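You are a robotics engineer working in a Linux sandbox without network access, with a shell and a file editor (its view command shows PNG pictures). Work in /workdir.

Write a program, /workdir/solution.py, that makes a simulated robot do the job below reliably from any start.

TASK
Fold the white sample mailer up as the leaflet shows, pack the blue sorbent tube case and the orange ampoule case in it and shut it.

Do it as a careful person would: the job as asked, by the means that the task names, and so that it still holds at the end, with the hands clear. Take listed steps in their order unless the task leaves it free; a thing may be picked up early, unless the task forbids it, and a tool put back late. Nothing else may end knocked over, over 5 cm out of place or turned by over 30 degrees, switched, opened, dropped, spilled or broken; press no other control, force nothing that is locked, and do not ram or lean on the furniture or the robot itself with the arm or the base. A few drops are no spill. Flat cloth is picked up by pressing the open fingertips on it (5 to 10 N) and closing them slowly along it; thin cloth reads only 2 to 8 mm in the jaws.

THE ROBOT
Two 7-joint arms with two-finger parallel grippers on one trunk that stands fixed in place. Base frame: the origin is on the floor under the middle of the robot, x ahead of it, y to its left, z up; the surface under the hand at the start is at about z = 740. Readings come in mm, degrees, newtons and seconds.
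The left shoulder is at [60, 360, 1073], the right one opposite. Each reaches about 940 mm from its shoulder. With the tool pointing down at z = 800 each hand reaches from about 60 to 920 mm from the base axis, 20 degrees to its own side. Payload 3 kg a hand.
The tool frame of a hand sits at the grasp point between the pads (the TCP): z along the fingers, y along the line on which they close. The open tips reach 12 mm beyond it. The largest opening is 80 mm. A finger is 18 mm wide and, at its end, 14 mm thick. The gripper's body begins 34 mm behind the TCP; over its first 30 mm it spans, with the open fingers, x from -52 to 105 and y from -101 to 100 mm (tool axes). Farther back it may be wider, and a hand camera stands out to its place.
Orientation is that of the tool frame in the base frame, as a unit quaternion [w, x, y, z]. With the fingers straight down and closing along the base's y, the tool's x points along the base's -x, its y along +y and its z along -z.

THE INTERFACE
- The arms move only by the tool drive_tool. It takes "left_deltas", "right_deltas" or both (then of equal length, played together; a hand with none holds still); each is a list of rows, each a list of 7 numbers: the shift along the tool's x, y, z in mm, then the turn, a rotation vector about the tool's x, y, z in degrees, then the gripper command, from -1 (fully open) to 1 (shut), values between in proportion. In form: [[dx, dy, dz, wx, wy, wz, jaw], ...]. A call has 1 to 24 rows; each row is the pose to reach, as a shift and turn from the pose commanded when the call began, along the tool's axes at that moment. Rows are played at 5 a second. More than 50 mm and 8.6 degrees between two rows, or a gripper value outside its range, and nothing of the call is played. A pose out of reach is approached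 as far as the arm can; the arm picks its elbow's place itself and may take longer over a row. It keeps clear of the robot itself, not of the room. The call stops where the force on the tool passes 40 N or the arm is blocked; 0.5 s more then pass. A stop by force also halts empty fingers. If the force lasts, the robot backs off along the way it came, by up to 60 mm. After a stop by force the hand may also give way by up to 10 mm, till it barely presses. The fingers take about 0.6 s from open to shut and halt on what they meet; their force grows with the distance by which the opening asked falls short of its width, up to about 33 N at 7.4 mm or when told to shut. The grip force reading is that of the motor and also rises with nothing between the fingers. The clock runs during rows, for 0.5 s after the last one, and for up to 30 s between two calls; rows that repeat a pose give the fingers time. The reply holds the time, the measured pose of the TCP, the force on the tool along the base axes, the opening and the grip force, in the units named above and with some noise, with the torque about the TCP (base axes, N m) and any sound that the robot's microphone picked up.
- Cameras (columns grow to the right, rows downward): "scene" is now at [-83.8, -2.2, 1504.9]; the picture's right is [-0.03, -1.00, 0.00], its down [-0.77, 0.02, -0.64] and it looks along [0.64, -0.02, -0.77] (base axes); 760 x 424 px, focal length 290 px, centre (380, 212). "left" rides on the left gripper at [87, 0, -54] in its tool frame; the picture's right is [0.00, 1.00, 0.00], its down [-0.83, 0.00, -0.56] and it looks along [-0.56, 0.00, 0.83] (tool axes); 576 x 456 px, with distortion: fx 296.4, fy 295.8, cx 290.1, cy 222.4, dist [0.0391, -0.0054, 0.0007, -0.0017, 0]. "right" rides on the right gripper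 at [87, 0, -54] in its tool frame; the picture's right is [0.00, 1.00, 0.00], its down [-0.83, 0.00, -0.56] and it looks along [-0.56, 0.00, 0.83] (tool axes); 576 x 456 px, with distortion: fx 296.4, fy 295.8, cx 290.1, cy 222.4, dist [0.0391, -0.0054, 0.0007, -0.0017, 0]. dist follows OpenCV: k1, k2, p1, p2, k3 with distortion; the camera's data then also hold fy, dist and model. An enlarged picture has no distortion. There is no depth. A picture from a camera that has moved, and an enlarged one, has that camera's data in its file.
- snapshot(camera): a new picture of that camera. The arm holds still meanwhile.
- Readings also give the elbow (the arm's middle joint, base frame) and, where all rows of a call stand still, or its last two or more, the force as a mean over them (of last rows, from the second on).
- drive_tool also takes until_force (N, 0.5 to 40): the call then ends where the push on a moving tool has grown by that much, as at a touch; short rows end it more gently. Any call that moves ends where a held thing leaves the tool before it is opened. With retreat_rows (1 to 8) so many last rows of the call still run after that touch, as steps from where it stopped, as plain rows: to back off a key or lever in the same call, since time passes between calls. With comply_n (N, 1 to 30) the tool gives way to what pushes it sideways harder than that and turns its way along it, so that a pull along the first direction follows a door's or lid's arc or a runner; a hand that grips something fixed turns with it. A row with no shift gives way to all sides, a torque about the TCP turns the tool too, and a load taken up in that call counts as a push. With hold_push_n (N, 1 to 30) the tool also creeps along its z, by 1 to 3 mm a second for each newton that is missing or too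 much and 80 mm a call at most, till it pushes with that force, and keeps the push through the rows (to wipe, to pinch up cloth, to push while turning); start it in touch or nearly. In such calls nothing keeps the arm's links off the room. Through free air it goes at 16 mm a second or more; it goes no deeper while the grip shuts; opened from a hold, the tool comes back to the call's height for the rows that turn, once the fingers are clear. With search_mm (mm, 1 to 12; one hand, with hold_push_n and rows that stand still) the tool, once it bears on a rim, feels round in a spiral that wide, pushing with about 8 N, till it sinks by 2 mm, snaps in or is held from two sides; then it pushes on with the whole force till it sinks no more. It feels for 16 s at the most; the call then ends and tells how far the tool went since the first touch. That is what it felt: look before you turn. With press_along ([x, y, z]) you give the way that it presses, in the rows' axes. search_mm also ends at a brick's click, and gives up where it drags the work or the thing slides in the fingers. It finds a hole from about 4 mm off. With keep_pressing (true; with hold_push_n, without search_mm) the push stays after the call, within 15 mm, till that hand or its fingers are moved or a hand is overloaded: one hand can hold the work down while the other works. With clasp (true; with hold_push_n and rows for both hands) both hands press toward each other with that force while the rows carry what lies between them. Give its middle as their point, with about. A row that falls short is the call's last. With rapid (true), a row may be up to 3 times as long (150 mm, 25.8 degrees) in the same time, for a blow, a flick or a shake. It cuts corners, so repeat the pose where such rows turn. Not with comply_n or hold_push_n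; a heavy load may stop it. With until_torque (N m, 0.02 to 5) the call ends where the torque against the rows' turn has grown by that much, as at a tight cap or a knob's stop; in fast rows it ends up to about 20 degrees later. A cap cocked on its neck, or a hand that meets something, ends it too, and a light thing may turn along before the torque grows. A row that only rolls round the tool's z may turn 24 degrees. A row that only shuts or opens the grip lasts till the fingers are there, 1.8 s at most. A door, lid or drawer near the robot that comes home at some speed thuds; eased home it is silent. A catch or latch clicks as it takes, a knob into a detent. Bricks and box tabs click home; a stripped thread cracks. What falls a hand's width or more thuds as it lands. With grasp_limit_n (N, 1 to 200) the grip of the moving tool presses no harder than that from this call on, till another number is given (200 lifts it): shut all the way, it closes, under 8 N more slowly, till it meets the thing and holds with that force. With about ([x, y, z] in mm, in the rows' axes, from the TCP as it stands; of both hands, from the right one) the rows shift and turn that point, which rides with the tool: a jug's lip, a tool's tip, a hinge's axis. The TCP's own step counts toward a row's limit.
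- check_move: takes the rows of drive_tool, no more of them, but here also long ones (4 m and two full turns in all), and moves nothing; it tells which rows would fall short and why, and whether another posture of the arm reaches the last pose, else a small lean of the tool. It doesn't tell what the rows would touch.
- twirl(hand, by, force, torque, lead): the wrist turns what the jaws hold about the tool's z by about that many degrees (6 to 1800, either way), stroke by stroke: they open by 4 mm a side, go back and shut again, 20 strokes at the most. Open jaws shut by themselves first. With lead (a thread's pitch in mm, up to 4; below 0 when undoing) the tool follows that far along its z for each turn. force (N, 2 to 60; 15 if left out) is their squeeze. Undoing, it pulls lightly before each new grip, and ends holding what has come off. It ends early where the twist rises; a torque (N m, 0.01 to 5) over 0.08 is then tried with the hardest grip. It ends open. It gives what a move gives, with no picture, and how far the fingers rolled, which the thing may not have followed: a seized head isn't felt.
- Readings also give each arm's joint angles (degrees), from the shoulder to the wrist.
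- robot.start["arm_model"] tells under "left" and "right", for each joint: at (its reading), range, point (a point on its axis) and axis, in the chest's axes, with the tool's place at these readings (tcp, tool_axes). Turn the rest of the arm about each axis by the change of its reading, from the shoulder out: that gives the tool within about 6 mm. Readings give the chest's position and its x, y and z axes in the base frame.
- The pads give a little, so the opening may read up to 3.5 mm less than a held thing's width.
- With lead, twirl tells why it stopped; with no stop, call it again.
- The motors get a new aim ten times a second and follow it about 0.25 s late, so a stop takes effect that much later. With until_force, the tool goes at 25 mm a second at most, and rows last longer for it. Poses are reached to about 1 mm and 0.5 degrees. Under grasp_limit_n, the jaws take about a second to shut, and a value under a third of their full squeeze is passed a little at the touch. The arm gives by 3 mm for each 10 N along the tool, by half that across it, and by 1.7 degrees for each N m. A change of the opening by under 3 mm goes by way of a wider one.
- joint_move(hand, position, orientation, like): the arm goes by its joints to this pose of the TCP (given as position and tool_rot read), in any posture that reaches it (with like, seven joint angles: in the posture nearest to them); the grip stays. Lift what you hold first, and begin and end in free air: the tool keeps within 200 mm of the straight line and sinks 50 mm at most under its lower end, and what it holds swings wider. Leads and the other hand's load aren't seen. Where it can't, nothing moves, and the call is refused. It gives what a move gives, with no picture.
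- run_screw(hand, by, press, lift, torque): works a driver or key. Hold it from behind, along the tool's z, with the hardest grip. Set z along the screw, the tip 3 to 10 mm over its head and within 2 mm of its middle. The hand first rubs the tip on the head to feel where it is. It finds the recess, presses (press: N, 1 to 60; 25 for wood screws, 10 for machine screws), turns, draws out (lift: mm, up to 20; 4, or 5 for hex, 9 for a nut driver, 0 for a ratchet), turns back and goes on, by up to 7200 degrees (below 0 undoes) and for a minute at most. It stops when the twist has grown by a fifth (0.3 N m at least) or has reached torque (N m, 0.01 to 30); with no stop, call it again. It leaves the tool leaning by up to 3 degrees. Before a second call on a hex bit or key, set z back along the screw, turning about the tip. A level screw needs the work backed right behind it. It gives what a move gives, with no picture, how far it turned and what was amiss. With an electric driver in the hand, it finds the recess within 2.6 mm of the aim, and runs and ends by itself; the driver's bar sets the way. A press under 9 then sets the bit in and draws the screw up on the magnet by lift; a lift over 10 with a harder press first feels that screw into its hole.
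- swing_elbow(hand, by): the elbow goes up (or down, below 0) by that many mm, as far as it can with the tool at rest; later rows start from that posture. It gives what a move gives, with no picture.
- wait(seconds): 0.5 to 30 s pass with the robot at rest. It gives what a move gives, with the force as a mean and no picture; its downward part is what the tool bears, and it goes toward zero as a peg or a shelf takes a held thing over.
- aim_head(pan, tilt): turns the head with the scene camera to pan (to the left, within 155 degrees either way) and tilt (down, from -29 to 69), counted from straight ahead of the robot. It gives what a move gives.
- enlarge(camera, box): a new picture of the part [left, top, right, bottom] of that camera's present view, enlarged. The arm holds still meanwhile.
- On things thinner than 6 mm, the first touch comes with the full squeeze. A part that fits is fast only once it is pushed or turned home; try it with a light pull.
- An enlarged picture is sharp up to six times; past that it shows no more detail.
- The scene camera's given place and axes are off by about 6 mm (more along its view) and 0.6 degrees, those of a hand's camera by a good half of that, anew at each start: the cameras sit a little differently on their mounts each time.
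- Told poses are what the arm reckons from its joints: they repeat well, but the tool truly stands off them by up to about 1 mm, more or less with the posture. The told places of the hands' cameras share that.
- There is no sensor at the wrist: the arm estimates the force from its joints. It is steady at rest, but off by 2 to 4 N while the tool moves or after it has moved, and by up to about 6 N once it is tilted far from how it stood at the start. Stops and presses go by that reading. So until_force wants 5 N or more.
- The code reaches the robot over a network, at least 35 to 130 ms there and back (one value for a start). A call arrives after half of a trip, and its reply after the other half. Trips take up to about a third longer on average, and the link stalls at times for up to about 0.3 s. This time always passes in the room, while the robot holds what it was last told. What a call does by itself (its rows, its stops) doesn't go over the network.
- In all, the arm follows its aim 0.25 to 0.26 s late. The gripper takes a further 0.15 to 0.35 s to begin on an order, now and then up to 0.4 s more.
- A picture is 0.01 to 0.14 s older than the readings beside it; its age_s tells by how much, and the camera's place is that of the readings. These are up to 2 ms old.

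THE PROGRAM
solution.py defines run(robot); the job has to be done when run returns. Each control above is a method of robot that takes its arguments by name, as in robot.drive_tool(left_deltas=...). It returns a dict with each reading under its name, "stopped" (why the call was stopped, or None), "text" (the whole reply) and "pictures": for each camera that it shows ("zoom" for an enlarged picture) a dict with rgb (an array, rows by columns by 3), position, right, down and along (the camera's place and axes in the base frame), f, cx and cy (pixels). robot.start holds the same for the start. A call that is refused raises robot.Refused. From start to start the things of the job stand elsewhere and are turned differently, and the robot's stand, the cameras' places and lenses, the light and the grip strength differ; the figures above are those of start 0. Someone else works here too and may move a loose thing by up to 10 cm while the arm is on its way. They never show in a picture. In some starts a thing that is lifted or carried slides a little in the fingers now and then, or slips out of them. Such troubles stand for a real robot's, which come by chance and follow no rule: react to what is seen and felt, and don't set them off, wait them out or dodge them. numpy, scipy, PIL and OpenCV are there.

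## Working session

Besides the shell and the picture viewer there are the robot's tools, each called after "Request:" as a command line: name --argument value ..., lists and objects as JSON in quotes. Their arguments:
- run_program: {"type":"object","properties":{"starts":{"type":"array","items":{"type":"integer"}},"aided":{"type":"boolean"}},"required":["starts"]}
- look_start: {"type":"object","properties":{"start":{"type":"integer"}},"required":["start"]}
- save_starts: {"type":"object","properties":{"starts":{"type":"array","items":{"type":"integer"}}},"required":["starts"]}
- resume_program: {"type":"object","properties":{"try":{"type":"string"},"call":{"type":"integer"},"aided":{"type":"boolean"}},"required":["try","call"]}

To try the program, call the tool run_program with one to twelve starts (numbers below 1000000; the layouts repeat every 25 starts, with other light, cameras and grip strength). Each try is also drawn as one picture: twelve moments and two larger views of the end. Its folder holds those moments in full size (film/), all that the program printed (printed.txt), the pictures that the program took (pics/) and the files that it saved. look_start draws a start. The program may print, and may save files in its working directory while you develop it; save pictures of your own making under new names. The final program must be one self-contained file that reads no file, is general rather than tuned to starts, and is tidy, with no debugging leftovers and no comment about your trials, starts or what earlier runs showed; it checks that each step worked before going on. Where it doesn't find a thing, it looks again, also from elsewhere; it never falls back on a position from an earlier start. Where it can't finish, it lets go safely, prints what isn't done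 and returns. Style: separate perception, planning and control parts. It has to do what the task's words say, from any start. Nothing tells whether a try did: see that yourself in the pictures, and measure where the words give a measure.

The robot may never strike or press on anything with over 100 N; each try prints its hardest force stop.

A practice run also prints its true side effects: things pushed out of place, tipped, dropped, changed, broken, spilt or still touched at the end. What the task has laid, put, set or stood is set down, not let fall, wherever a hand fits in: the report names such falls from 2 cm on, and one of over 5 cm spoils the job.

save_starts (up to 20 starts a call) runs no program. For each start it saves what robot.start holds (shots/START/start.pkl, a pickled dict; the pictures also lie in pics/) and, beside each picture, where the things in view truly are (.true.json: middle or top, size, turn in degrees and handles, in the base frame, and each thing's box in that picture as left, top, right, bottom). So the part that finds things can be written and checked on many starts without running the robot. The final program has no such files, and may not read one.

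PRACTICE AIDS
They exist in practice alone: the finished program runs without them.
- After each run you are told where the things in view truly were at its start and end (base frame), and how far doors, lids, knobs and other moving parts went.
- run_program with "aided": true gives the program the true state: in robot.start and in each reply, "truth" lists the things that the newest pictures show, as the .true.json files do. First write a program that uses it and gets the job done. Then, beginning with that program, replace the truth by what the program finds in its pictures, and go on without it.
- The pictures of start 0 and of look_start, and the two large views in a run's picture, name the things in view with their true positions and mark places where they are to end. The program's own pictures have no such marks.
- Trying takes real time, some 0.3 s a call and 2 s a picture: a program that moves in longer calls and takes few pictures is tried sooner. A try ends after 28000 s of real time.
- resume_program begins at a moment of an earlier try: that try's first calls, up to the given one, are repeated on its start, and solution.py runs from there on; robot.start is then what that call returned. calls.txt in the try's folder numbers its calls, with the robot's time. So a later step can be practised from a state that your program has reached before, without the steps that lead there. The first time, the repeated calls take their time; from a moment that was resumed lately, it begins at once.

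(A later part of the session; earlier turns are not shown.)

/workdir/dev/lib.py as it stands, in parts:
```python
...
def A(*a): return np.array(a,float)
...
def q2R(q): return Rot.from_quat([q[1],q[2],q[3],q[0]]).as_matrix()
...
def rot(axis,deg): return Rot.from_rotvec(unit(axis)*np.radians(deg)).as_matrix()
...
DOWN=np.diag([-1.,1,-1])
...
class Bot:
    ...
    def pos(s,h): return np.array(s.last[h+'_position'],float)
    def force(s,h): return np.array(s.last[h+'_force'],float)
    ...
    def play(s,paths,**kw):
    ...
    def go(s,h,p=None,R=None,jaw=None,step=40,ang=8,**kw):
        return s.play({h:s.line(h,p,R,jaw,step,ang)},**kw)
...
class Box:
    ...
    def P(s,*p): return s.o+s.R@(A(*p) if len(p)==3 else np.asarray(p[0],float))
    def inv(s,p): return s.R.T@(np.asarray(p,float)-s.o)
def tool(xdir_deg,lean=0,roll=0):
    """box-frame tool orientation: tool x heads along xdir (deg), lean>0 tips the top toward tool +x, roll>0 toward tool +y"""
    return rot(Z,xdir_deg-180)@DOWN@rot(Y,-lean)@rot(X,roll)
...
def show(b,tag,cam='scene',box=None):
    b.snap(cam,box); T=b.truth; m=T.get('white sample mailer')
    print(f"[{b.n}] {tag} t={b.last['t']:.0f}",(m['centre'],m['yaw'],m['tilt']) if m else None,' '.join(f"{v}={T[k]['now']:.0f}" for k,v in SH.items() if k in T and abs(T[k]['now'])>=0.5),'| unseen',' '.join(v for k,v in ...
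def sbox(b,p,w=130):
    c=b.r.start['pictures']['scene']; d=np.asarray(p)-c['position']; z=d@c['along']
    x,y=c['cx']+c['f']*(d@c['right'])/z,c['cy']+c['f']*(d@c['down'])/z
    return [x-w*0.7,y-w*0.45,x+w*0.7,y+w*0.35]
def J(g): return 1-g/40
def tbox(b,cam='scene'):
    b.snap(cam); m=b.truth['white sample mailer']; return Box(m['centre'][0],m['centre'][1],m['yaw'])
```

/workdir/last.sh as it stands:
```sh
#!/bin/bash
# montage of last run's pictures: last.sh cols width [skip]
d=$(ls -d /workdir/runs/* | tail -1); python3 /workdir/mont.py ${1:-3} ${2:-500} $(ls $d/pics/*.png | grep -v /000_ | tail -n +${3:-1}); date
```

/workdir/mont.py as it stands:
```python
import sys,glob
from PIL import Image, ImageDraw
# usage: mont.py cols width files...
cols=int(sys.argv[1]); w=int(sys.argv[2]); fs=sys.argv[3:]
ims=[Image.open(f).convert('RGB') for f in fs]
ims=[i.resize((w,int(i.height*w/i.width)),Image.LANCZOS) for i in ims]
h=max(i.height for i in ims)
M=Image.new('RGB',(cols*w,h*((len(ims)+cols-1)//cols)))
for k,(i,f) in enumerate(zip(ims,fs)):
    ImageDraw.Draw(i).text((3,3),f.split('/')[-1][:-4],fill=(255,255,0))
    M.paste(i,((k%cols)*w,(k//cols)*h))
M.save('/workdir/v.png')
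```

Request:
run_program --starts '[0]' --aided true

```text
start 0: the program ran to its end; ended at 23 s after 23 calls; force stops 1, the hardest at 40 N; side effects: none; picture: runs/012_start0/film.png
truly, at the start (base frame, mm): white sample mailer middle [546.0, -134.0, 741.0], turned -93.0 degrees; blue sorbent tube case middle [584.0, 268.0, 752.0], turned 52.0 degrees; white sample mailer inside top [550.0, -134.0, 743.0], turned -93.0 degrees; orange ampoule case middle [650.0, 215.0, 752.0], turned 52.0 degrees; grey post tray middle [617.0, 242.0, 744.0], turned 52.0 degrees; white sample mailer right back ear middle [621.0, -252.0, 741.0], turned to 0.0 degrees (shut 90.0, open 0.0); white sample mailer right outer wall middle [538.0, -257.0, 741.0], turned to -0.0 degrees (shut 90.0, open 0.0); white sample mailer right wall top middle [536.0, -290.0, 741.0], turned to 0.0 degrees (shut 90.0, open 0.0); white sample mailer right lid wing middle [705.0, -247.0, 741.0], turned to 0.0 degrees (shut 90.0, open 0.0); white sample mailer right inner wall middle [534.0, -322.0, 741.0], turned to 0.0 degrees (shut 90.0, open 0.0); white sample mailer back wall middle [629.0, -139.0, 741.0], turned to -0.0 degrees (shut 90.0, open 0.0); white sample mailer left inner wall middle [557.0, 54.0, 741.0], turned to 0.0 degrees (shut 90.0, open 0.0); white sample mailer right front ear middle [457.0, -242.0, 741.0], turned to -0.0 degrees (shut 90.0, open 0.0); white sample mailer lid middle [711.0, -144.0, 741.0], turned to -0.0 degrees (shut 90.0, open 0.0); white sample mailer left wall top middle [555.0, 22.0, 741.0], turned to 0.0 degrees (shut 90.0, open 0.0); white sample mailer front wall middle [462.0, -129.0, 741.0], turned to 0.0 degrees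 (shut 90.0, open 0.0)
truly, at the end (base frame, mm): white sample mailer middle [532.0, -131.0, 742.0], turned -94.0 degrees; blue sorbent tube case middle [584.0, 268.0, 752.0], turned 52.0 degrees; white sample mailer inside top [536.0, -131.0, 743.0], turned -94.0 degrees; orange ampoule case middle [650.0, 215.0, 752.0], turned 52.0 degrees; white sample mailer front wall middle [449.0, -125.0, 742.0], turned to 1.2 degrees (shut 90.0, open 0.0); white sample mailer right front ear middle [441.0, -238.0, 742.0], turned to 0.0 degrees (shut 90.0, open 0.0); white sample mailer right outer wall middle [523.0, -254.0, 742.0], turned to 0.0 degrees (shut 90.0, open 0.0); white sample mailer right wall top middle [520.0, -287.0, 742.0], turned to -0.0 degrees (shut 90.0, open 0.0); white sample mailer back wall middle [615.0, -137.0, 742.0], turned to -0.0 degrees (shut 90.0, open 0.0); white sample mailer left front ear middle [458.0, -12.0, 742.0], turned to 0.0 degrees (shut 90.0, open 0.0); white sample mailer right back ear middle [605.0, -251.0, 742.0], turned to 0.0 degrees (shut 90.0, open 0.0); white sample mailer right inner wall middle [518.0, -319.0, 742.0], turned to -0.0 degrees (shut 90.0, open 0.0); white sample mailer left outer wall middle [541.0, -8.0, 742.0], turned to -0.0 degrees (shut 90.0, open 0.0); white sample mailer left wall top middle [543.0, 24.0, 742.0], turned to 0.0 degrees (shut 90.0, open 0.0); white sample mailer left back ear middle [622.0, -24.0, 742.0], turned to 0.0 degrees (shut 90.0, open 0.0); white sample mailer lid middle [697.0, -143.0, 741.0], turned to 0.0 degrees (shut 90.0, open 0.0)
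truly, parts that move: white sample mailer right back ear turns from 90 (shut) to 0 (open) degrees: 0 at the start, 0 to 0 on the way, 0 at the end; white sample mailer right outer wall turns from 90 (shut) to 0 (open) degrees: -0 at the start, -0 to -0 on the way, 0 at the end; white sample mailer right wall top turns from 90 (shut) to 0 (open) degrees: 0 at the start, 0 to 0 on the way, -0 at the end; white sample mailer right lid wing turns from 90 (shut) to 0 (open) degrees: 0 at the start, 0 to 0 on the way, 0 at the end; white sample mailer right inner wall turns from 90 (shut) to 0 (open) degrees: 0 at the start, 0 to 0 on the way, -0 at the end; white sample mailer back wall turns from 90 (shut) to 0 (open) degrees: -0 at the start, -0 to -0 on the way, -0 at the end; white sample mailer left inner wall turns from 90 (shut) to 0 (open) degrees: 0 at the start, 0 to 0 on the way, 0 at the end; white sample mailer right front ear turns from 90 (shut) to 0 (open) degrees: -0 at the start, -0 to -0 on the way, 0 at the end
down [ 34.9 -76.   13.4] [ 1.5 -2.6 11.4] [-0.21, -0.07, 0.01] 79.5 0.0
shut [ 34.7 -76.5  13.5] [ 0.2 -0.5 13.5] [-0.12, 0.18, 0.04] 76.5 6.5
[5] shut t=12 ([545.0, -134.0, 741.0], -93.0, 0)  | unseen L T lw rw
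   > 6 stopped in row 2 (right hand): the force on the tool passed its limit at 40 N (the readings are from after the stop); the commanded pose is now the measured one
-1 [ 35.2 -75.8  14.6] [1.1 0.6 0.5] [0.05, 0.11, 0.18] 73.2 0.0
[7] -1 t=13 ([548.0, -134.0, 742.0], -94.0, 0) F=1 | unseen L T lw rw
-3 [ 34.5 -72.6  16.1] [-0.3  1.9  6.5] [-0.16, -0.38, 0.02] 58.5 1.3
[9] -3 t=15 ([544.0, -133.0, 741.0], -94.0, 0) F=1 | unseen L T lw rw
-5 [ 33.9 -72.4  17. ] [0.9 3.7 7.3] [-0.18, 0.0, 0.1] 44.5 0.6
[11] -5 t=16 ([539.0, -132.0, 741.0], -94.0, 0) F=1 | unseen T li lw rw
-8 [ 34.3 -72.9  18.4] [0.5 1.1 4.2] [-0.05, -0.03, 0.07] 25.0 0.5
[13] -8 t=18 ([533.0, -132.0, 741.0], -94.0, 0) F=1 | unseen T li lw rw
-11 [ 34.2 -73.1  19.8] [0.2 1.3 0. ] [-0.23, 0.19, 0.03] 9.9 0.0
[15] -11 t=19 ([532.0, -131.0, 742.0], -94.0, 0) F=1 | unseen T li lw rw
-14 [ 33.9 -71.3  22.2] [-0.9  0.6  1.4] [-0.13, 0.13, 0.13] 0.0 19.9
[17] -14 t=20 ([532.0, -131.0, 742.0], -94.0, 0) F=1 | unseen T li lw rw
up [ 34.3 -71.7  34.7] [ 0.1  0.6 -0.1] [-0.12, -0.01, -0.01] 0.0 20.1
[19] up t=21 ([532.0, -131.0, 742.0], -94.0, 0) F=1 | unseen T li lw rw
open [ 34.3 -71.6  34.6] [-0.3 -0.3  0.5] [-0.08, -0.1, 0.01] 80.0 0.0
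[21] open t=22 ([532.0, -131.0, 742.0], -94.0, 0) F=1 | unseen T li lw rw
[23] up t=23 ([532.0, -131.0, 742.0], -94.0, 0) F=1 | unseen T li lw rw
```

```bash
cd /workdir; ./last.sh 4 400
```

```text
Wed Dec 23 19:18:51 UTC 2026
```

View /workdir/v.png

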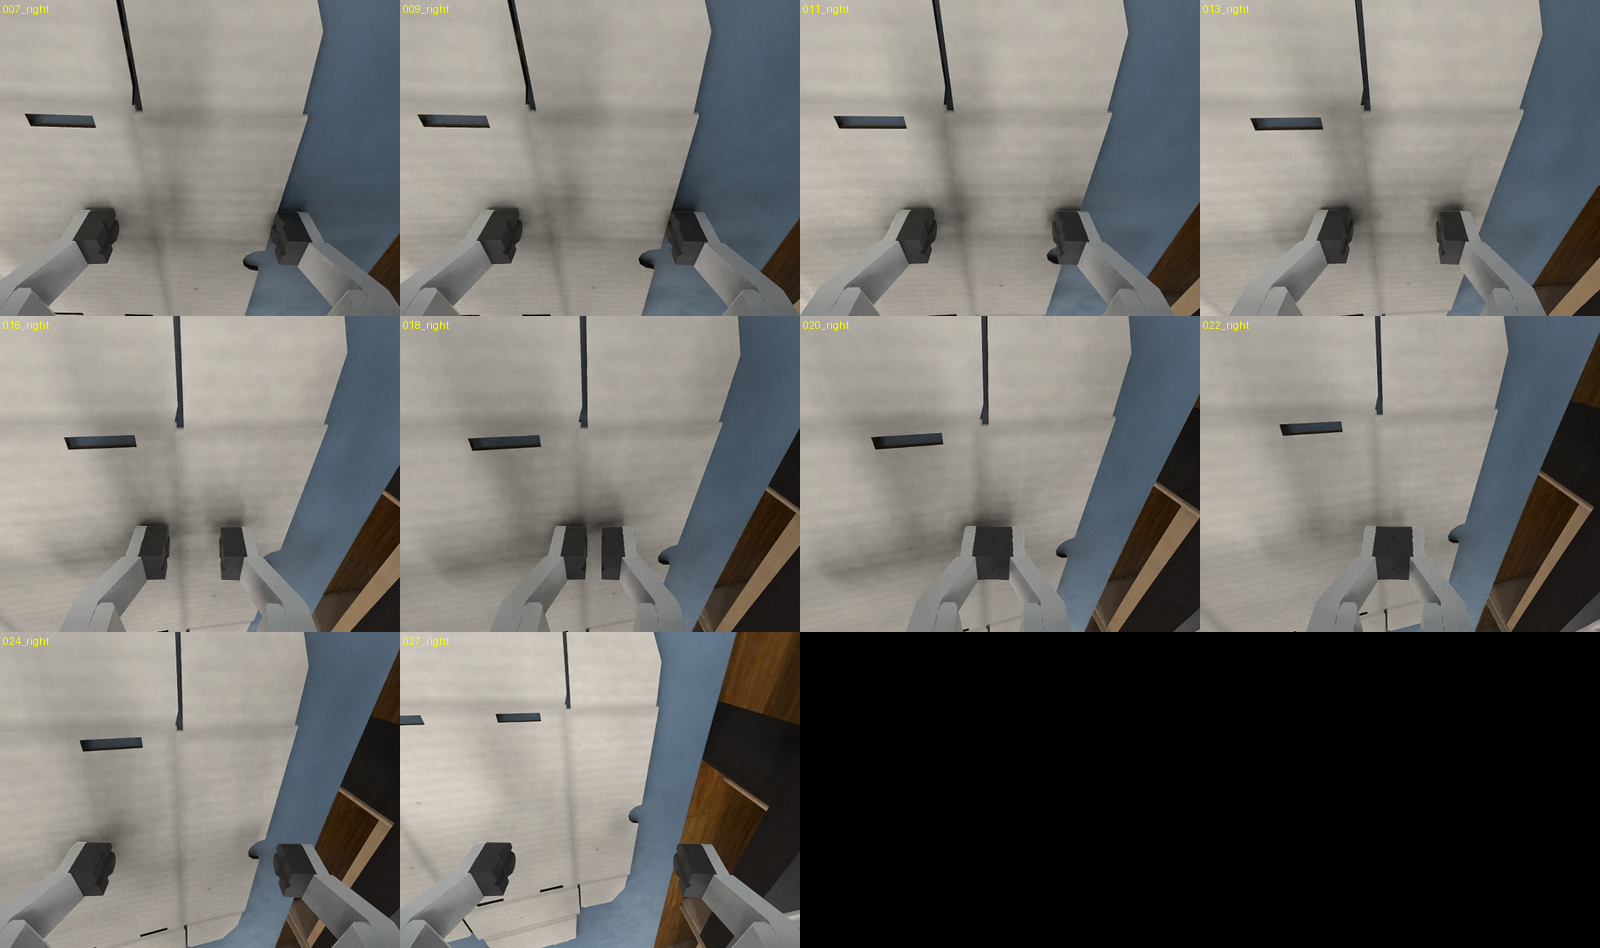

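```bash
cd /workdir; cat > dev/e1.py <<'E'
def run(robot):
    b=Bot(robot); B=Box(546,-134,-93.4)
    def pose(c,tip,R): # contact point c (tool frame) at tip (box frame)
        R=B.R@R; return B.P(tip)-R@A(*c),R
    def T(roll): return tool(0,0,0)@rot(X,roll)
    def at(g,roll,z,v=-36,j=None): return (*pose((0,-g/2-14,12),(35,v+14,z),T(roll)),J(g) if j is None else j)
    def st(tag):
        print(tag,B.inv(b.pos('right')),b.force('right')@B.R,b.last['right_ft_torque'],b.last['right_finger_gap'],b.last['right_grip_force'])
    for z,r0,g1,ang in ((0,2,71,4),(-1,2.5,70,4),(-2,2.5,68,2),(-3,2.5,66,4)):
        print('=====',z,r0,g1,ang)
        b.go('right',*at(80,r0,100))
        B=tbox(b,'right')
        b.go('right',*at(80,r0,8))
        b.go('right',*at(80,r0,z),step=2); st('down')
        b.play({'right':[at(80,r0,z,j=J(g1))]*3}); st('shut')
        g=b.last['right_finger_gap']; v=-36-(80-g)/2
        b.go('right',*at(g,-8,z,v,J(g1)),ang=ang); st('roll'); show(b,'roll','right')
        b.go('right',*at(g,-8,10,v,J(g1)))
        b.go('right',*at(g,-8,50,v,-1)); show(b,'up','right')
E
cat dev/lib.py dev/e1.py > solution.py
```

```text
(no output)
```

Request:
run_program --starts '[0]' --aided true

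```text
start 0: the program ran to its end; ended at 37 s after 40 calls; force stops 2, the hardest at 40 N; side effects: none; picture: runs/013_start0/film.png
truly, at the start (base frame, mm): white sample mailer middle [546.0, -134.0, 741.0], turned -93.0 degrees; blue sorbent tube case middle [584.0, 268.0, 752.0], turned 52.0 degrees; white sample mailer inside top [550.0, -134.0, 743.0], turned -93.0 degrees; orange ampoule case middle [650.0, 215.0, 752.0], turned 52.0 degrees; grey post tray middle [617.0, 242.0, 744.0], turned 52.0 degrees; white sample mailer right back ear middle [621.0, -252.0, 741.0], turned to 0.0 degrees (shut 90.0, open 0.0); white sample mailer right outer wall middle [538.0, -257.0, 741.0], turned to -0.0 degrees (shut 90.0, open 0.0); white sample mailer right wall top middle [536.0, -290.0, 741.0], turned to 0.0 degrees (shut 90.0, open 0.0); white sample mailer right lid wing middle [705.0, -247.0, 741.0], turned to 0.0 degrees (shut 90.0, open 0.0); white sample mailer right inner wall middle [534.0, -322.0, 741.0], turned to 0.0 degrees (shut 90.0, open 0.0); white sample mailer back wall middle [629.0, -139.0, 741.0], turned to -0.0 degrees (shut 90.0, open 0.0); white sample mailer left inner wall middle [557.0, 54.0, 741.0], turned to 0.0 degrees (shut 90.0, open 0.0); white sample mailer right front ear middle [457.0, -242.0, 741.0], turned to -0.0 degrees (shut 90.0, open 0.0); white sample mailer lid middle [711.0, -144.0, 741.0], turned to -0.0 degrees (shut 90.0, open 0.0); white sample mailer left wall top middle [555.0, 22.0, 741.0], turned to 0.0 degrees (shut 90.0, open 0.0); white sample mailer front wall middle [462.0, -129.0, 741.0], turned to 0.0 degrees (shut 90.0, open 0.0)
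truly, at the end (base frame, mm): white sample mailer middle [564.0, -132.0, 742.0], turned -93.0 degrees; blue sorbent tube case middle [584.0, 268.0, 752.0], turned 52.0 degrees; white sample mailer inside top [568.0, -132.0, 743.0], turned -93.0 degrees; orange ampoule case middle [650.0, 215.0, 752.0], turned 52.0 degrees; white sample mailer front wall middle [481.0, -128.0, 742.0], turned to 1.0 degrees (shut 90.0, open 0.0); white sample mailer right front ear middle [476.0, -241.0, 742.0], turned to 0.3 degrees (shut 90.0, open 0.0); white sample mailer right outer wall middle [557.0, -255.0, 742.0], turned to 0.1 degrees (shut 90.0, open 0.0); white sample mailer right wall top middle [555.0, -288.0, 742.0], turned to -0.0 degrees (shut 90.0, open 0.0); white sample mailer left front ear middle [488.0, -14.0, 742.0], turned to 0.0 degrees (shut 90.0, open 0.0); white sample mailer back wall middle [648.0, -137.0, 742.0], turned to 0.0 degrees (shut 90.0, open 0.0); white sample mailer right inner wall middle [554.0, -320.0, 742.0], turned to -0.0 degrees (shut 90.0, open 0.0); white sample mailer left outer wall middle [571.0, -9.0, 742.0], turned to 0.0 degrees (shut 90.0, open 0.0); white sample mailer left wall top middle [573.0, 23.0, 742.0], turned to -0.0 degrees (shut 90.0, open 0.0); white sample mailer left back ear middle [652.0, -23.0, 742.0], turned to 0.0 degrees (shut 90.0, open 0.0); white sample mailer left inner wall middle [574.0, 56.0, 742.0], turned to -0.0 degrees (shut 90.0, open 0.0); white sample mailer lid middle [729.0, -141.0, 742.0], turned to -0.0 degrees (shut 90.0, open 0.0)
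truly, parts that move: white sample mailer right back ear turns from 90 (shut) to 0 (open) degrees: 0 at the start, 0 to 0 on the way, 0 at the end; white sample mailer right outer wall turns from 90 (shut) to 0 (open) degrees: -0 at the start, -0 to 0.3 on the way, 0.1 at the end; white sample mailer right wall top turns from 90 (shut) to 0 (open) degrees: 0 at the start, 0 to 0 on the way, -0 at the end; white sample mailer right lid wing turns from 90 (shut) to 0 (open) degrees: 0 at the start, 0 to 0 on the way, 0 at the end; white sample mailer right inner wall turns from 90 (shut) to 0 (open) degrees: 0 at the start, 0 to 0 on the way, -0 at the end; white sample mailer back wall turns from 90 (shut) to 0 (open) degrees: -0 at the start, -0 to 0.1 on the way, 0 at the end; white sample mailer left inner wall turns from 90 (shut) to 0 (open) degrees: 0 at the start, 0 to 0 on the way, -0 at the end; white sample mailer right front ear turns from 90 (shut) to 0 (open) degrees: -0 at the start, -0 to 0.3 on the way, 0.3 at the end
===== 0 2 71 4
down [ 35.  -76.7  13.7] [ 2.4 -1.7  9.8] [-0.03, 0.29, 0.17] 80.0 0.1
shut [ 34.7 -76.8  13.7] [ 1.  -0.3  7.9] [-0.11, 0.46, 0.1] 71.4 2.1
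roll [ 34.8 -73.8  20.7] [ 1.4 -1.9  5.6] [-0.06, -0.12, 0.04] 70.6 0.0
[7] roll t=8 ([548.0, -134.0, 741.0], -93.0, 0) F=1 | unseen L T lw rw
[10] up t=10 ([548.0, -134.0, 742.0], -93.0, 0) F=1 | unseen L T lw rw
===== -1 2.5 70 4
down [ 35.1 -77.1  13.4] [ 2.  -1.  14.1] [-0.09, 0.77, 0.25] 80.0 0.1
   > 15 stopped in row 1 (right hand): the force on the tool passed its limit at 40 N (the readings are from after the stop); the commanded pose is now the measured one
shut [ 34.8 -77.1  13.6] [-0.3  1.   1.5] [-0.07, 0.15, 0.05] 69.8 0.0
roll [ 34.4 -73.3  20.2] [ 0.5 -2.3  7.8] [-0.17, -0.19, 0.06] 69.5 0.1
[17] roll t=17 ([552.0, -133.0, 741.0], -93.0, 0) F=1 | unseen L T lw rw
[20] up t=19 ([552.0, -133.0, 741.0], -93.0, 0) F=1 | unseen L T lw rw
===== -2 2.5 68 2
down [ 35.3 -75.8  13.6] [ 1.2 -1.7 18.9] [-0.22, 0.76, 0.16] 80.0 0.0
shut [ 34.6 -76.6  13.4] [ 0.6 -2.4 19. ] [-0.2, 0.65, 0.19] 68.0 0.1
roll [ 33.9 -72.9  19.7] [-0.5 -1.8  7.8] [-0.13, -0.52, 0.01] 67.7 0.0
[27] roll t=26 ([557.0, -132.0, 741.0], -93.0, 0) F=1 | unseen L T lw rw
[30] up t=29 ([557.0, -132.0, 741.0], -93.0, 0) F=1 | unseen L T lw rw
===== -3 2.5 66 4
down [ 34.8 -76.1  13.3] [ 4.7 -0.4 20.2] [0.0, 1.03, 0.05] 80.0 0.1
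   > 35 stopped in row 1 (right hand): the force on the tool passed its limit at 40 N (the readings are from after the stop); the commanded pose is now the measured one
shut [ 33.9 -77.   13.8] [-2.3  1.   1.7] [-0.15, 0.25, -0.03] 66.0 0.0
roll [ 34.  -73.7  19.5] [-1.6 -2.3 12.1] [-0.17, -0.36, 0.07] 65.3 0.1
[37] roll t=35 ([564.0, -132.0, 741.0], -93.0, 0) F=1 | unseen L T lw rw
[40] up t=37 ([564.0, -132.0, 742.0], -93.0, 0) F=1 | unseen L T lw rw
```

```bash
cd /workdir; d=$(ls -d /workdir/runs/* | tail -1); head -c 1500 $d/printed.txt; ./last.sh 6 300
```

```text
===== 0 2 71 4
down [ 35.  -76.7  13.7] [ 2.4 -1.7  9.8] [-0.03, 0.29, 0.17] 80.0 0.1
shut [ 34.7 -76.8  13.7] [ 1.  -0.3  7.9] [-0.11, 0.46, 0.1] 71.4 2.1
roll [ 34.8 -73.8  20.7] [ 1.4 -1.9  5.6] [-0.06, -0.12, 0.04] 70.6 0.0
[7] roll t=8 ([548.0, -134.0, 741.0], -93.0, 0) F=1 | unseen L T lw rw
[10] up t=10 ([548.0, -134.0, 742.0], -93.0, 0) F=1 | unseen L T lw rw
===== -1 2.5 70 4
down [ 35.1 -77.1  13.4] [ 2.  -1.  14.1] [-0.09, 0.77, 0.25] 80.0 0.1
   > 15 stopped in row 1 (right hand): the force on the tool passed its limit at 40 N (the readings are from after the stop); the commanded pose is now the measured one
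shut [ 34.8 -77.1  13.6] [-0.3  1.   1.5] [-0.07, 0.15, 0.05] 69.8 0.0
roll [ 34.4 -73.3  20.2] [ 0.5 -2.3  7.8] [-0.17, -0.19, 0.06] 69.5 0.1
[17] roll t=17 ([552.0, -133.0, 741.0], -93.0, 0) F=1 | unseen L T lw rw
[20] up t=19 ([552.0, -133.0, 741.0], -93.0, 0) F=1 | unseen L T lw rw
===== -2 2.5 68 2
down [ 35.3 -75.8  13.6] [ 1.2 -1.7 18.9] [-0.22, 0.76, 0.16] 80.0 0.0
shut [ 34.6 -76.6  13.4] [ 0.6 -2.4 19. ] [-0.2, 0.65, 0.19] 68.0 0.1
roll [ 33.9 -72.9  19.7] [-0.5 -1.8  7.8] [-0.13, -0.52, 0.01] 67.7 0.0
[27] roll t=26 ([557.0, -132.0, 741.0], -93.0, 0) F=1 | unseen L T lw rw
[30] up t=29 ([557.0, -132.0, 741.0], -93.0, 0) F=1 | unseen L T lw rw
===== -3 2.5 66 4
down [ 34.8 -76.1  13.3] [ 4.7 -0.4 20.2] [0.0, 1.03, 0.05] 80.0 0.1
   > 35 stopped in row 1 (right hand): the force on the tool passed its limit at 40 N (the readings are from after the stopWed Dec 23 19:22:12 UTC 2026
```

View /workdir/v.png

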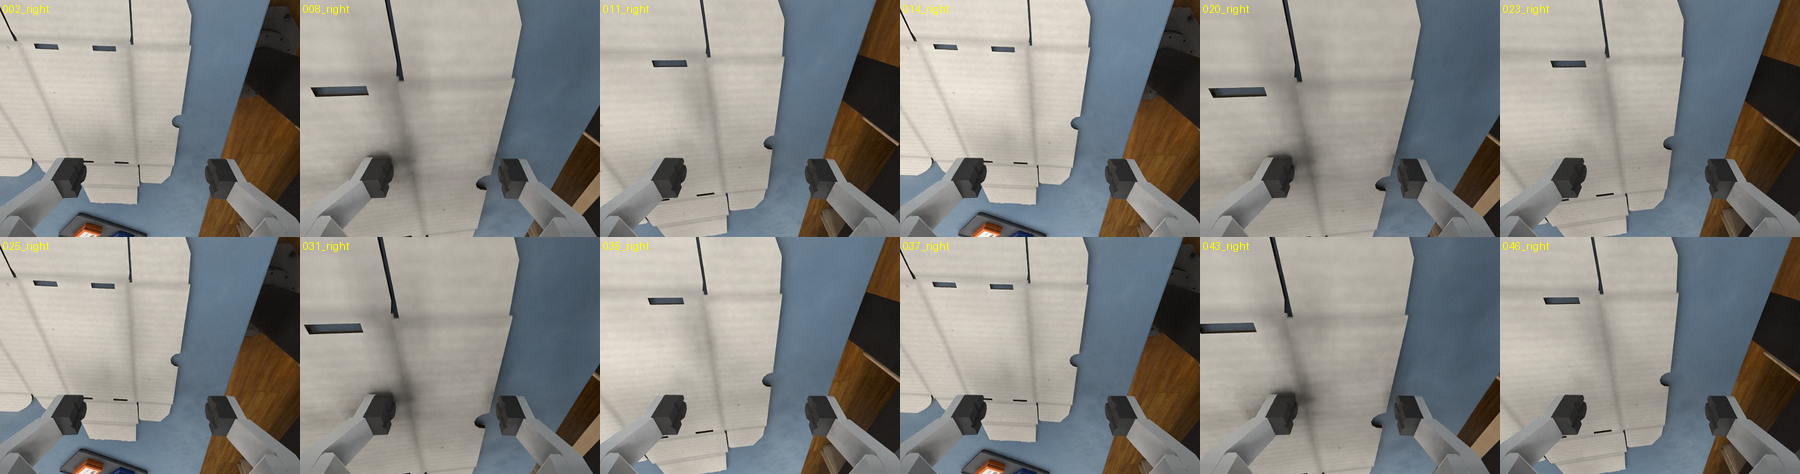

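```bash
cd /workdir; cat > dev/e1.py <<'E'
def run(robot):
    b=Bot(robot); B=tbox(b); zb=sbox(b,B.o,110)
    def pose(c,tip,R): # contact point c (tool frame) at tip (box frame)
        R=B.R@R; return B.P(tip)-R@A(*c),R
    def st(tag):
        print(tag,B.inv(b.pos('left')),b.force('left')@B.R,b.force('right')@B.R)
    Rh=tool(90)
    b.go('right',*pose((0,0,12),(35,130,150),Rh),-1)
    b.go('right',*pose((0,0,12),(35,130,8),Rh))
    b.go('right',*pose((0,0,12),(35,130,-2),Rh),step=2)
    Rl=tool(0)@rot(X,4)
    c=(0,40,12)
    b.go('left',*pose(c,(35,-118,100),Rl),-1)
    b.go('left',*pose(c,(35,-118,6),Rl))
    b.go('left',*pose(c,(35,-118,1),Rl),step=2); st('down')
    for v in (-112,-110.5):
        b.go('left',*pose(c,(35,v,1),Rl),step=1); st(v)
    show(b,'touch','left')
    L=56.5
    def arc(a,L=L): return pose(c,(35,-54-L*np.cos(np.radians(a)),1+L*np.sin(np.radians(a))),Rl)
    for a0,a1 in ((0,10),(10,20),(20,30)):
        b.play({'left':[(*arc(a),-1) for a in np.linspace(a0,a1,5)[1:]]}); st(a1)
        show(b,f'arc {a1}','left')
    b.go('left',*pose(c,(35,-130,30),Rl))
    show(b,'free','left')
E
cat dev/lib.py dev/e1.py > solution.py
```

```text
(no output)
```

Request:
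run_program --starts '[22]' --aided true

```text
start 22: the program ran to its end; ended at 19 s after 18 calls; force stops 0; side effects: sample mailer lid is still touched; sample mailer right dust is still touched; picture: runs/014_start22/film.png
truly, at the start (base frame, mm): white sample mailer middle [621.0, -141.0, 741.0], turned -175.0 degrees; blue sorbent tube case middle [659.0, 68.0, 752.0], turned 173.0 degrees; white sample mailer inside top [622.0, -145.0, 743.0], turned -175.0 degrees; orange ampoule case middle [669.0, 151.0, 752.0], turned 173.0 degrees; grey post tray middle [664.0, 109.0, 744.0], turned 173.0 degrees; white sample mailer right back ear middle [515.0, -233.0, 741.0], turned to 0.0 degrees (shut 90.0, open 0.0); white sample mailer back wall middle [629.0, -224.0, 741.0], turned to -0.0 degrees (shut 90.0, open 0.0); white sample mailer front wall middle [614.0, -58.0, 741.0], turned to 0.0 degrees (shut 90.0, open 0.0); white sample mailer right lid wing middle [533.0, -315.0, 741.0], turned to 0.0 degrees (shut 90.0, open 0.0); white sample mailer lid middle [636.0, -306.0, 741.0], turned to -0.0 degrees (shut 90.0, open 0.0); white sample mailer right front ear middle [501.0, -69.0, 741.0], turned to -0.0 degrees (shut 90.0, open 0.0); white sample mailer right outer wall middle [499.0, -152.0, 741.0], turned to -0.0 degrees (shut 90.0, open 0.0); white sample mailer right wall top middle [466.0, -155.0, 741.0], turned to 0.0 degrees (shut 90.0, open 0.0); white sample mailer right inner wall middle [434.0, -158.0, 741.0], turned to 0.0 degrees (shut 90.0, open 0.0); white sample mailer tuck flap middle [643.0, -384.0, 741.0], turned to -0.0 degrees (shut 90.0, open 0.0); white sample mailer left front ear middle [727.0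, -49.0, 741.0], turned to -0.0 degrees (shut 90.0, open 0.0)
truly, at the end (base frame, mm): white sample mailer middle [623.0, -142.0, 742.0], turned -175.0 degrees; blue sorbent tube case middle [659.0, 68.0, 752.0], turned 173.0 degrees; white sample mailer inside top [623.0, -146.0, 743.0], turned -175.0 degrees; orange ampoule case middle [669.0, 151.0, 752.0], turned 173.0 degrees; white sample mailer lid middle [638.0, -307.0, 741.0], turned to 0.2 degrees (shut 90.0, open 0.0); white sample mailer front wall middle [616.0, -59.0, 742.0], turned to 0.9 degrees (shut 90.0, open 0.0); white sample mailer back wall middle [630.0, -226.0, 742.0], turned to -0.2 degrees (shut 90.0, open 0.0); white sample mailer right lid wing middle [534.0, -317.0, 742.0], turned to 0.1 degrees (shut 90.0, open 0.0); white sample mailer right front ear middle [503.0, -70.0, 742.0], turned to 0.0 degrees (shut 90.0, open 0.0); white sample mailer right back ear middle [517.0, -234.0, 742.0], turned to 0.1 degrees (shut 90.0, open 0.0); white sample mailer tuck flap middle [644.0, -385.0, 742.0], turned to 0.0 degrees (shut 90.0, open 0.0); white sample mailer right outer wall middle [500.0, -153.0, 742.0], turned to 0.0 degrees (shut 90.0, open 0.0); white sample mailer left lid wing middle [741.0, -298.0, 742.0], turned to 0.1 degrees (shut 90.0, open 0.0); white sample mailer right wall top middle [468.0, -156.0, 742.0], turned to -0.0 degrees (shut 90.0, open 0.0); white sample mailer left front ear middle [729.0, -50.0, 742.0], turned to -0.0 degrees (shut 90.0, open 0.0); white sample mailer left back ear middle [743.0, -214.0, 742.0], turned to 0.0 degrees (shut 90.0, open 0.0)
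truly, parts that move: white sample mailer right back ear turns from 90 (shut) to 0 (open) degrees: 0 at the start, 0 to 0.1 on the way, 0.1 at the end; white sample mailer back wall turns from 90 (shut) to 0 (open) degrees: -0 at the start, -0.2 to 5.1 on the way, -0.2 at the end; white sample mailer front wall turns from 90 (shut) to 0 (open) degrees: 0 at the start, 0 to 2.4 on the way, 0.9 at the end; white sample mailer right lid wing turns from 90 (shut) to 0 (open) degrees: 0 at the start, 0 to 0.1 on the way, 0.1 at the end; white sample mailer lid turns from 90 (shut) to 0 (open) degrees: -0 at the start, -0 to 2.4 on the way, 0.2 at the end; white sample mailer right front ear turns from 90 (shut) to 0 (open) degrees: -0 at the start, -0 to -0 on the way, 0 at the end; white sample mailer right outer wall turns from 90 (shut) to 0 (open) degrees: -0 at the start, -0 to -0 on the way, 0 at the end; white sample mailer right wall top turns from 90 (shut) to 0 (open) degrees: 0 at the start, 0 to 0 on the way, -0 at the end
down [ 35.6 -78.3  16.3] [ 0.2  0.9 -0.5] [ 3.7 -0.  12.7]
-112 [ 35.  -73.8  15.8] [ 0.3 -2.8  1.5] [ 4.1  0.7 12.2]
-110.5 [ 34.8 -73.5  15.7] [ 0.7 -4.6  0.9] [ 3.6  0.7 12.6]
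[10] touch t=14 ([622.0, -141.0, 742.0], -175.0, 0)  | unseen lo lt li ri
10 [ 34.5 -72.7  24.6] [-0.8 -5.2 -0.5] [ 1.7  1.4 12.1]
[12] arc 10 t=15 ([622.0, -141.0, 745.0], -175.0, 3) B=1 L=1 | unseen lo lt li ri
20 [ 34.4 -71.8  34. ] [-0.4 -7.3  1. ] [ 1.4  1.4 11.4]
[14] arc 20 t=17 ([622.0, -142.0, 749.0], -175.0, 5) F=0 B=3 L=2 | unseen lo lt li ri
30 [ 34.2 -69.1  42.5] [ -1.3 -11.8   0.9] [ 0.7  5.2 10.3]
[16] arc 30 t=18 ([623.0, -144.0, 751.0], -175.0, 7) F=2 B=5 L=2 | unseen lo lt li ri
[18] free t=19 ([623.0, -142.0, 742.0], -175.0, 0) F=1 | unseen lo lt li ri
```

```bash
cd /workdir; ./last.sh 3 500
```

```text
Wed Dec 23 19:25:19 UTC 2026
```

View /workdir/v.png

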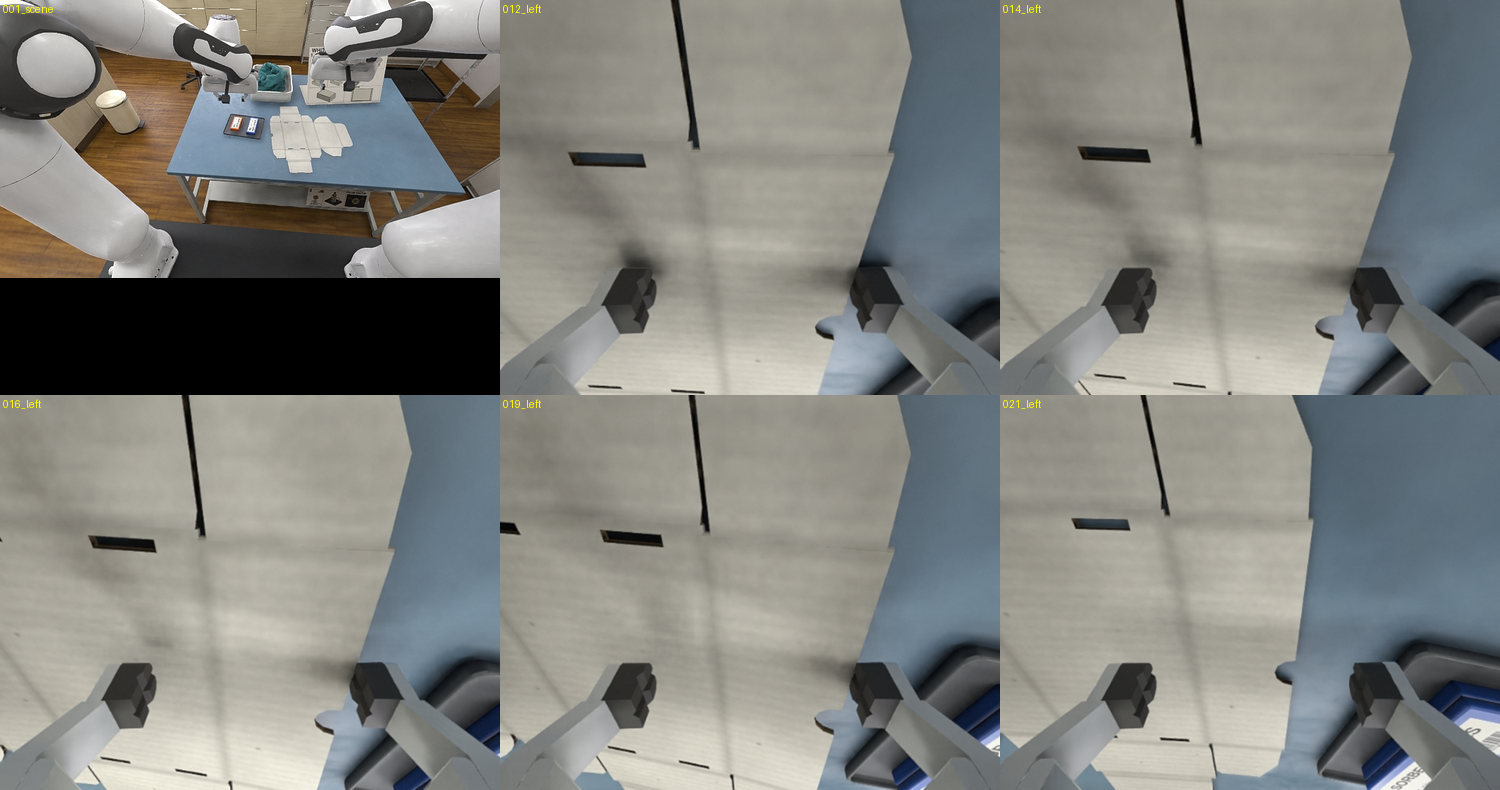

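```bash
cd /workdir; cat > dev/e1.py <<'E'
def run(robot):
    b=Bot(robot)
    p0=A(560,-480,740)
    b.go('right',p0+A(0,0,200),DOWN,1)
    out=[]
    def probe(R,jaw,tag):
        g=40*(1-jaw)
        pts=np.array([[x,y,12] for x in(-8.8,8.8) for y in (-g/2-15,g/2+15)])
        low=(pts@R.T)[:,2].min()
        b.go('right',p0+A(0,0,-low+25),None,jaw)
        b.go('right',p0+A(0,0,-low+25),R,jaw)
        b.go('right',p0+A(0,0,-low+4),R,jaw)
        b.go('right',p0+A(0,0,-low-4),R,jaw,step=1.5)
        r=robot.wait(seconds=0.5)
        Rm=q2R(r['right_tool_rot']); p=A(*r['right_position'])
        print(tag,'box corner z %.2f'%((pts@Rm.T+p)[:,2].min()-740),'tcp z %.1f'%(p[2]-740),'down in tool',np.round(-Rm[2]*1000)/10,r['right_mean force'])
        b.go('right',p0+A(0,0,60),R,jaw)
    for a in (0,10,20,30,40,0,-10,-20): probe(DOWN@rot(Y,a),1,f'pitch {a}')
    for a in (0,8,16): probe(DOWN@rot(X,a),1,f'roll {a}')
    for a in (0,10,20,30): probe(DOWN@rot(X,-a),-1,f'open roll {a}')
E
cat dev/lib.py dev/e1.py > solution.py
```

```text
(no output)
```

Request:
run_program --starts '[0]' --aided true

```text
start 0: the program ran to its end; ended at 101 s after 91 calls; force stops 0; side effects: none; picture: runs/015_start0/film.png
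truly, at the start (base frame, mm): white sample mailer middle [546.0, -134.0, 741.0], turned -93.0 degrees; blue sorbent tube case middle [584.0, 268.0, 752.0], turned 52.0 degrees; white sample mailer inside top [550.0, -134.0, 743.0], turned -93.0 degrees; orange ampoule case middle [650.0, 215.0, 752.0], turned 52.0 degrees; grey post tray middle [617.0, 242.0, 744.0], turned 52.0 degrees; white sample mailer right back ear middle [621.0, -252.0, 741.0], turned to 0.0 degrees (shut 90.0, open 0.0); white sample mailer right outer wall middle [538.0, -257.0, 741.0], turned to -0.0 degrees (shut 90.0, open 0.0); white sample mailer right wall top middle [536.0, -290.0, 741.0], turned to 0.0 degrees (shut 90.0, open 0.0); white sample mailer right lid wing middle [705.0, -247.0, 741.0], turned to 0.0 degrees (shut 90.0, open 0.0); white sample mailer right inner wall middle [534.0, -322.0, 741.0], turned to 0.0 degrees (shut 90.0, open 0.0); white sample mailer back wall middle [629.0, -139.0, 741.0], turned to -0.0 degrees (shut 90.0, open 0.0); white sample mailer left inner wall middle [557.0, 54.0, 741.0], turned to 0.0 degrees (shut 90.0, open 0.0); white sample mailer right front ear middle [457.0, -242.0, 741.0], turned to -0.0 degrees (shut 90.0, open 0.0); white sample mailer lid middle [711.0, -144.0, 741.0], turned to -0.0 degrees (shut 90.0, open 0.0); white sample mailer left wall top middle [555.0, 22.0, 741.0], turned to 0.0 degrees (shut 90.0, open 0.0); white sample mailer front wall middle [462.0, -129.0, 741.0], turned to 0.0 degrees (shut 90.0, open 0.0)
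truly, at the end (base frame, mm): white sample mailer middle [546.0, -134.0, 741.0], turned -93.0 degrees; blue sorbent tube case middle [584.0, 268.0, 752.0], turned 52.0 degrees; white sample mailer inside top [550.0, -134.0, 743.0], turned -93.0 degrees; orange ampoule case middle [650.0, 215.0, 752.0], turned 52.0 degrees; white sample mailer right inner wall middle [534.0, -322.0, 741.0], turned to 0.0 degrees (shut 90.0, open 0.0); white sample mailer right wall top middle [536.0, -290.0, 741.0], turned to 0.0 degrees (shut 90.0, open 0.0); white sample mailer right outer wall middle [538.0, -257.0, 741.0], turned to -0.0 degrees (shut 90.0, open 0.0); white sample mailer right back ear middle [621.0, -252.0, 741.0], turned to 0.0 degrees (shut 90.0, open 0.0); white sample mailer right front ear middle [457.0, -242.0, 741.0], turned to -0.0 degrees (shut 90.0, open 0.0); grey post tray middle [617.0, 242.0, 744.0], turned 52.0 degrees; white sample mailer right lid wing middle [705.0, -247.0, 741.0], turned to 0.0 degrees (shut 90.0, open 0.0); white sample mailer left inner wall middle [557.0, 54.0, 741.0], turned to 0.0 degrees (shut 90.0, open 0.0); white sample mailer left wall top middle [555.0, 22.0, 741.0], turned to 0.0 degrees (shut 90.0, open 0.0); white sample mailer back wall middle [629.0, -139.0, 741.0], turned to -0.0 degrees (shut 90.0, open 0.0); white sample mailer front wall middle [462.0, -129.0, 741.0], turned to 0.0 degrees (shut 90.0, open 0.0); white sample mailer lid middle [711.0, -144.0, 741.0], turned to -0.0 degrees (shut 90.0, open 0.0)
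truly, parts that move: white sample mailer right back ear turns from 90 (shut) to 0 (open) degrees: 0 at the start, 0 to 0 on the way, 0 at the end; white sample mailer right outer wall turns from 90 (shut) to 0 (open) degrees: -0 at the start, -0 to -0 on the way, -0 at the end; white sample mailer right wall top turns from 90 (shut) to 0 (open) degrees: 0 at the start, 0 to 0 on the way, 0 at the end; white sample mailer right lid wing turns from 90 (shut) to 0 (open) degrees: 0 at the start, 0 to 0 on the way, 0 at the end; white sample mailer right inner wall turns from 90 (shut) to 0 (open) degrees: 0 at the start, 0 to 0 on the way, 0 at the end; white sample mailer back wall turns from 90 (shut) to 0 (open) degrees: -0 at the start, -0 to -0 on the way, -0 at the end; white sample mailer left inner wall turns from 90 (shut) to 0 (open) degrees: 0 at the start, 0 to 0 on the way, 0 at the end; white sample mailer right front ear turns from 90 (shut) to 0 (open) degrees: -0 at the start, -0 to -0 on the way, -0 at the end
pitch 0 box corner z -0.25 tcp z 11.8 down in tool [ -0.2  -0.2 100. ] [-1.28, 1.03, 9.89]
pitch 10 box corner z -0.21 tcp z 13.1 down in tool [-16.7  -0.   98.6] [-3.13, -0.37, 10.62]
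pitch 20 box corner z -0.13 tcp z 14.2 down in tool [-33.9   0.4  94.1] [-3.44, 0.91, 11.43]
pitch 30 box corner z -0.04 tcp z 14.8 down in tool [-50.2  -0.3  86.5] [-3.32, 0.16, 11.26]
pitch 40 box corner z -0.06 tcp z 14.8 down in tool [-64.7   0.1  76.2] [-4.97, -0.96, 14.14]
pitch 0 box corner z -0.30 tcp z 11.7 down in tool [  0.  -0. 100.] [-3.34, 1.11, 11.39]
pitch -10 box corner z -0.14 tcp z 13.2 down in tool [17.1  0.  98.5] [-2.54, -0.6, 10.2]
pitch -20 box corner z 0.21 tcp z 14.5 down in tool [34.1  0.1 94. ] [-1.5, 1.43, 11.14]
roll 0 box corner z -0.35 tcp z 11.7 down in tool [ -0.2   0.2 100. ] [-2.05, 1.37, 12.02]
roll 8 box corner z -0.47 tcp z 13.5 down in tool [-0.2 13.8 99. ] [-3.38, -0.47, 8.06]
roll 16 box corner z -0.89 tcp z 14.8 down in tool [-0.  27.7 96.1] [-3.27, 0.75, 8.01]
open roll 0 box corner z -0.22 tcp z 11.8 down in tool [  0.2   0.  100. ] [-0.98, -1.11, 7.6]
open roll 10 box corner z -0.54 tcp z 20.2 down in tool [ -0.2 -16.1  98.7] [-0.93, 1.81, 5.76]
open roll 20 box corner z -0.65 tcp z 28.9 down in tool [  0.1 -33.1  94.4] [-2.3, 1.1, 5.55]
open roll 30 box corner z -0.60 tcp z 36.9 down in tool [ -0.2 -49.1  87.1] [-1.69, 0.41, 5.32]
```

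```bash
cd /workdir; cat > dev/e1.py <<'E'
def run(robot):
    b=Bot(robot); B=tbox(b); zb=sbox(b,B.o,110)
    def pose(c,tip,R): # contact point c (tool frame) at tip (box frame)
        R=B.R@R; return B.P(tip)-R@A(*c),R
    def st(tag):
        r=robot.wait(seconds=0.5); b.n+=1
        print(tag,B.inv(b.pos('left')),A(*r['left_mean force'])@B.R,A(*r['right_mean force'])@B.R)
    Rh=tool(90,20); ch=(8.9,0,12)
    b.go('left',*pose((0,0,12),(35,-125,150),tool(-90)),1)
    b.go('right',*pose(ch,(35,15,150),Rh),-1)
    b.go('right',*pose(ch,(35,15,8),Rh))
    b.go('right',*pose(ch,(35,15,-3),Rh),step=2)
    c=(-8.9,0,12); Rl=tool(-90)
    b.go('left',*pose(c,(35,-118,6),Rl))
    b.go('left',*pose(c,(35,-118,0.5),Rl),step=2); st('down')
    for v in (-112,-109):
        b.go('left',*pose(c,(35,v,0.5),Rl),step=1); st(v)
    def arc(a,L): return pose(c,(35,-54-L*np.cos(np.radians(a)),0.5+L*np.sin(np.radians(a))),tool(-90,a*0.4))
    for a0,a1 in ((0,7),(7,15),(15,30),(30,45)):
        b.play({'left':[(*arc(a,55),1) for a in np.linspace(a0,a1,5)[1:]]}); st(a1)
        show(b,f'arc {a1}','left')
    b.go('left',*pose(c,(35,-130,30),tool(-90,18)),step=5); st('free')
    show(b,'free','left'); show(b,'free','scene',zb)
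E
cat dev/lib.py dev/e1.py > solution.py
```

```text
(no output)
```

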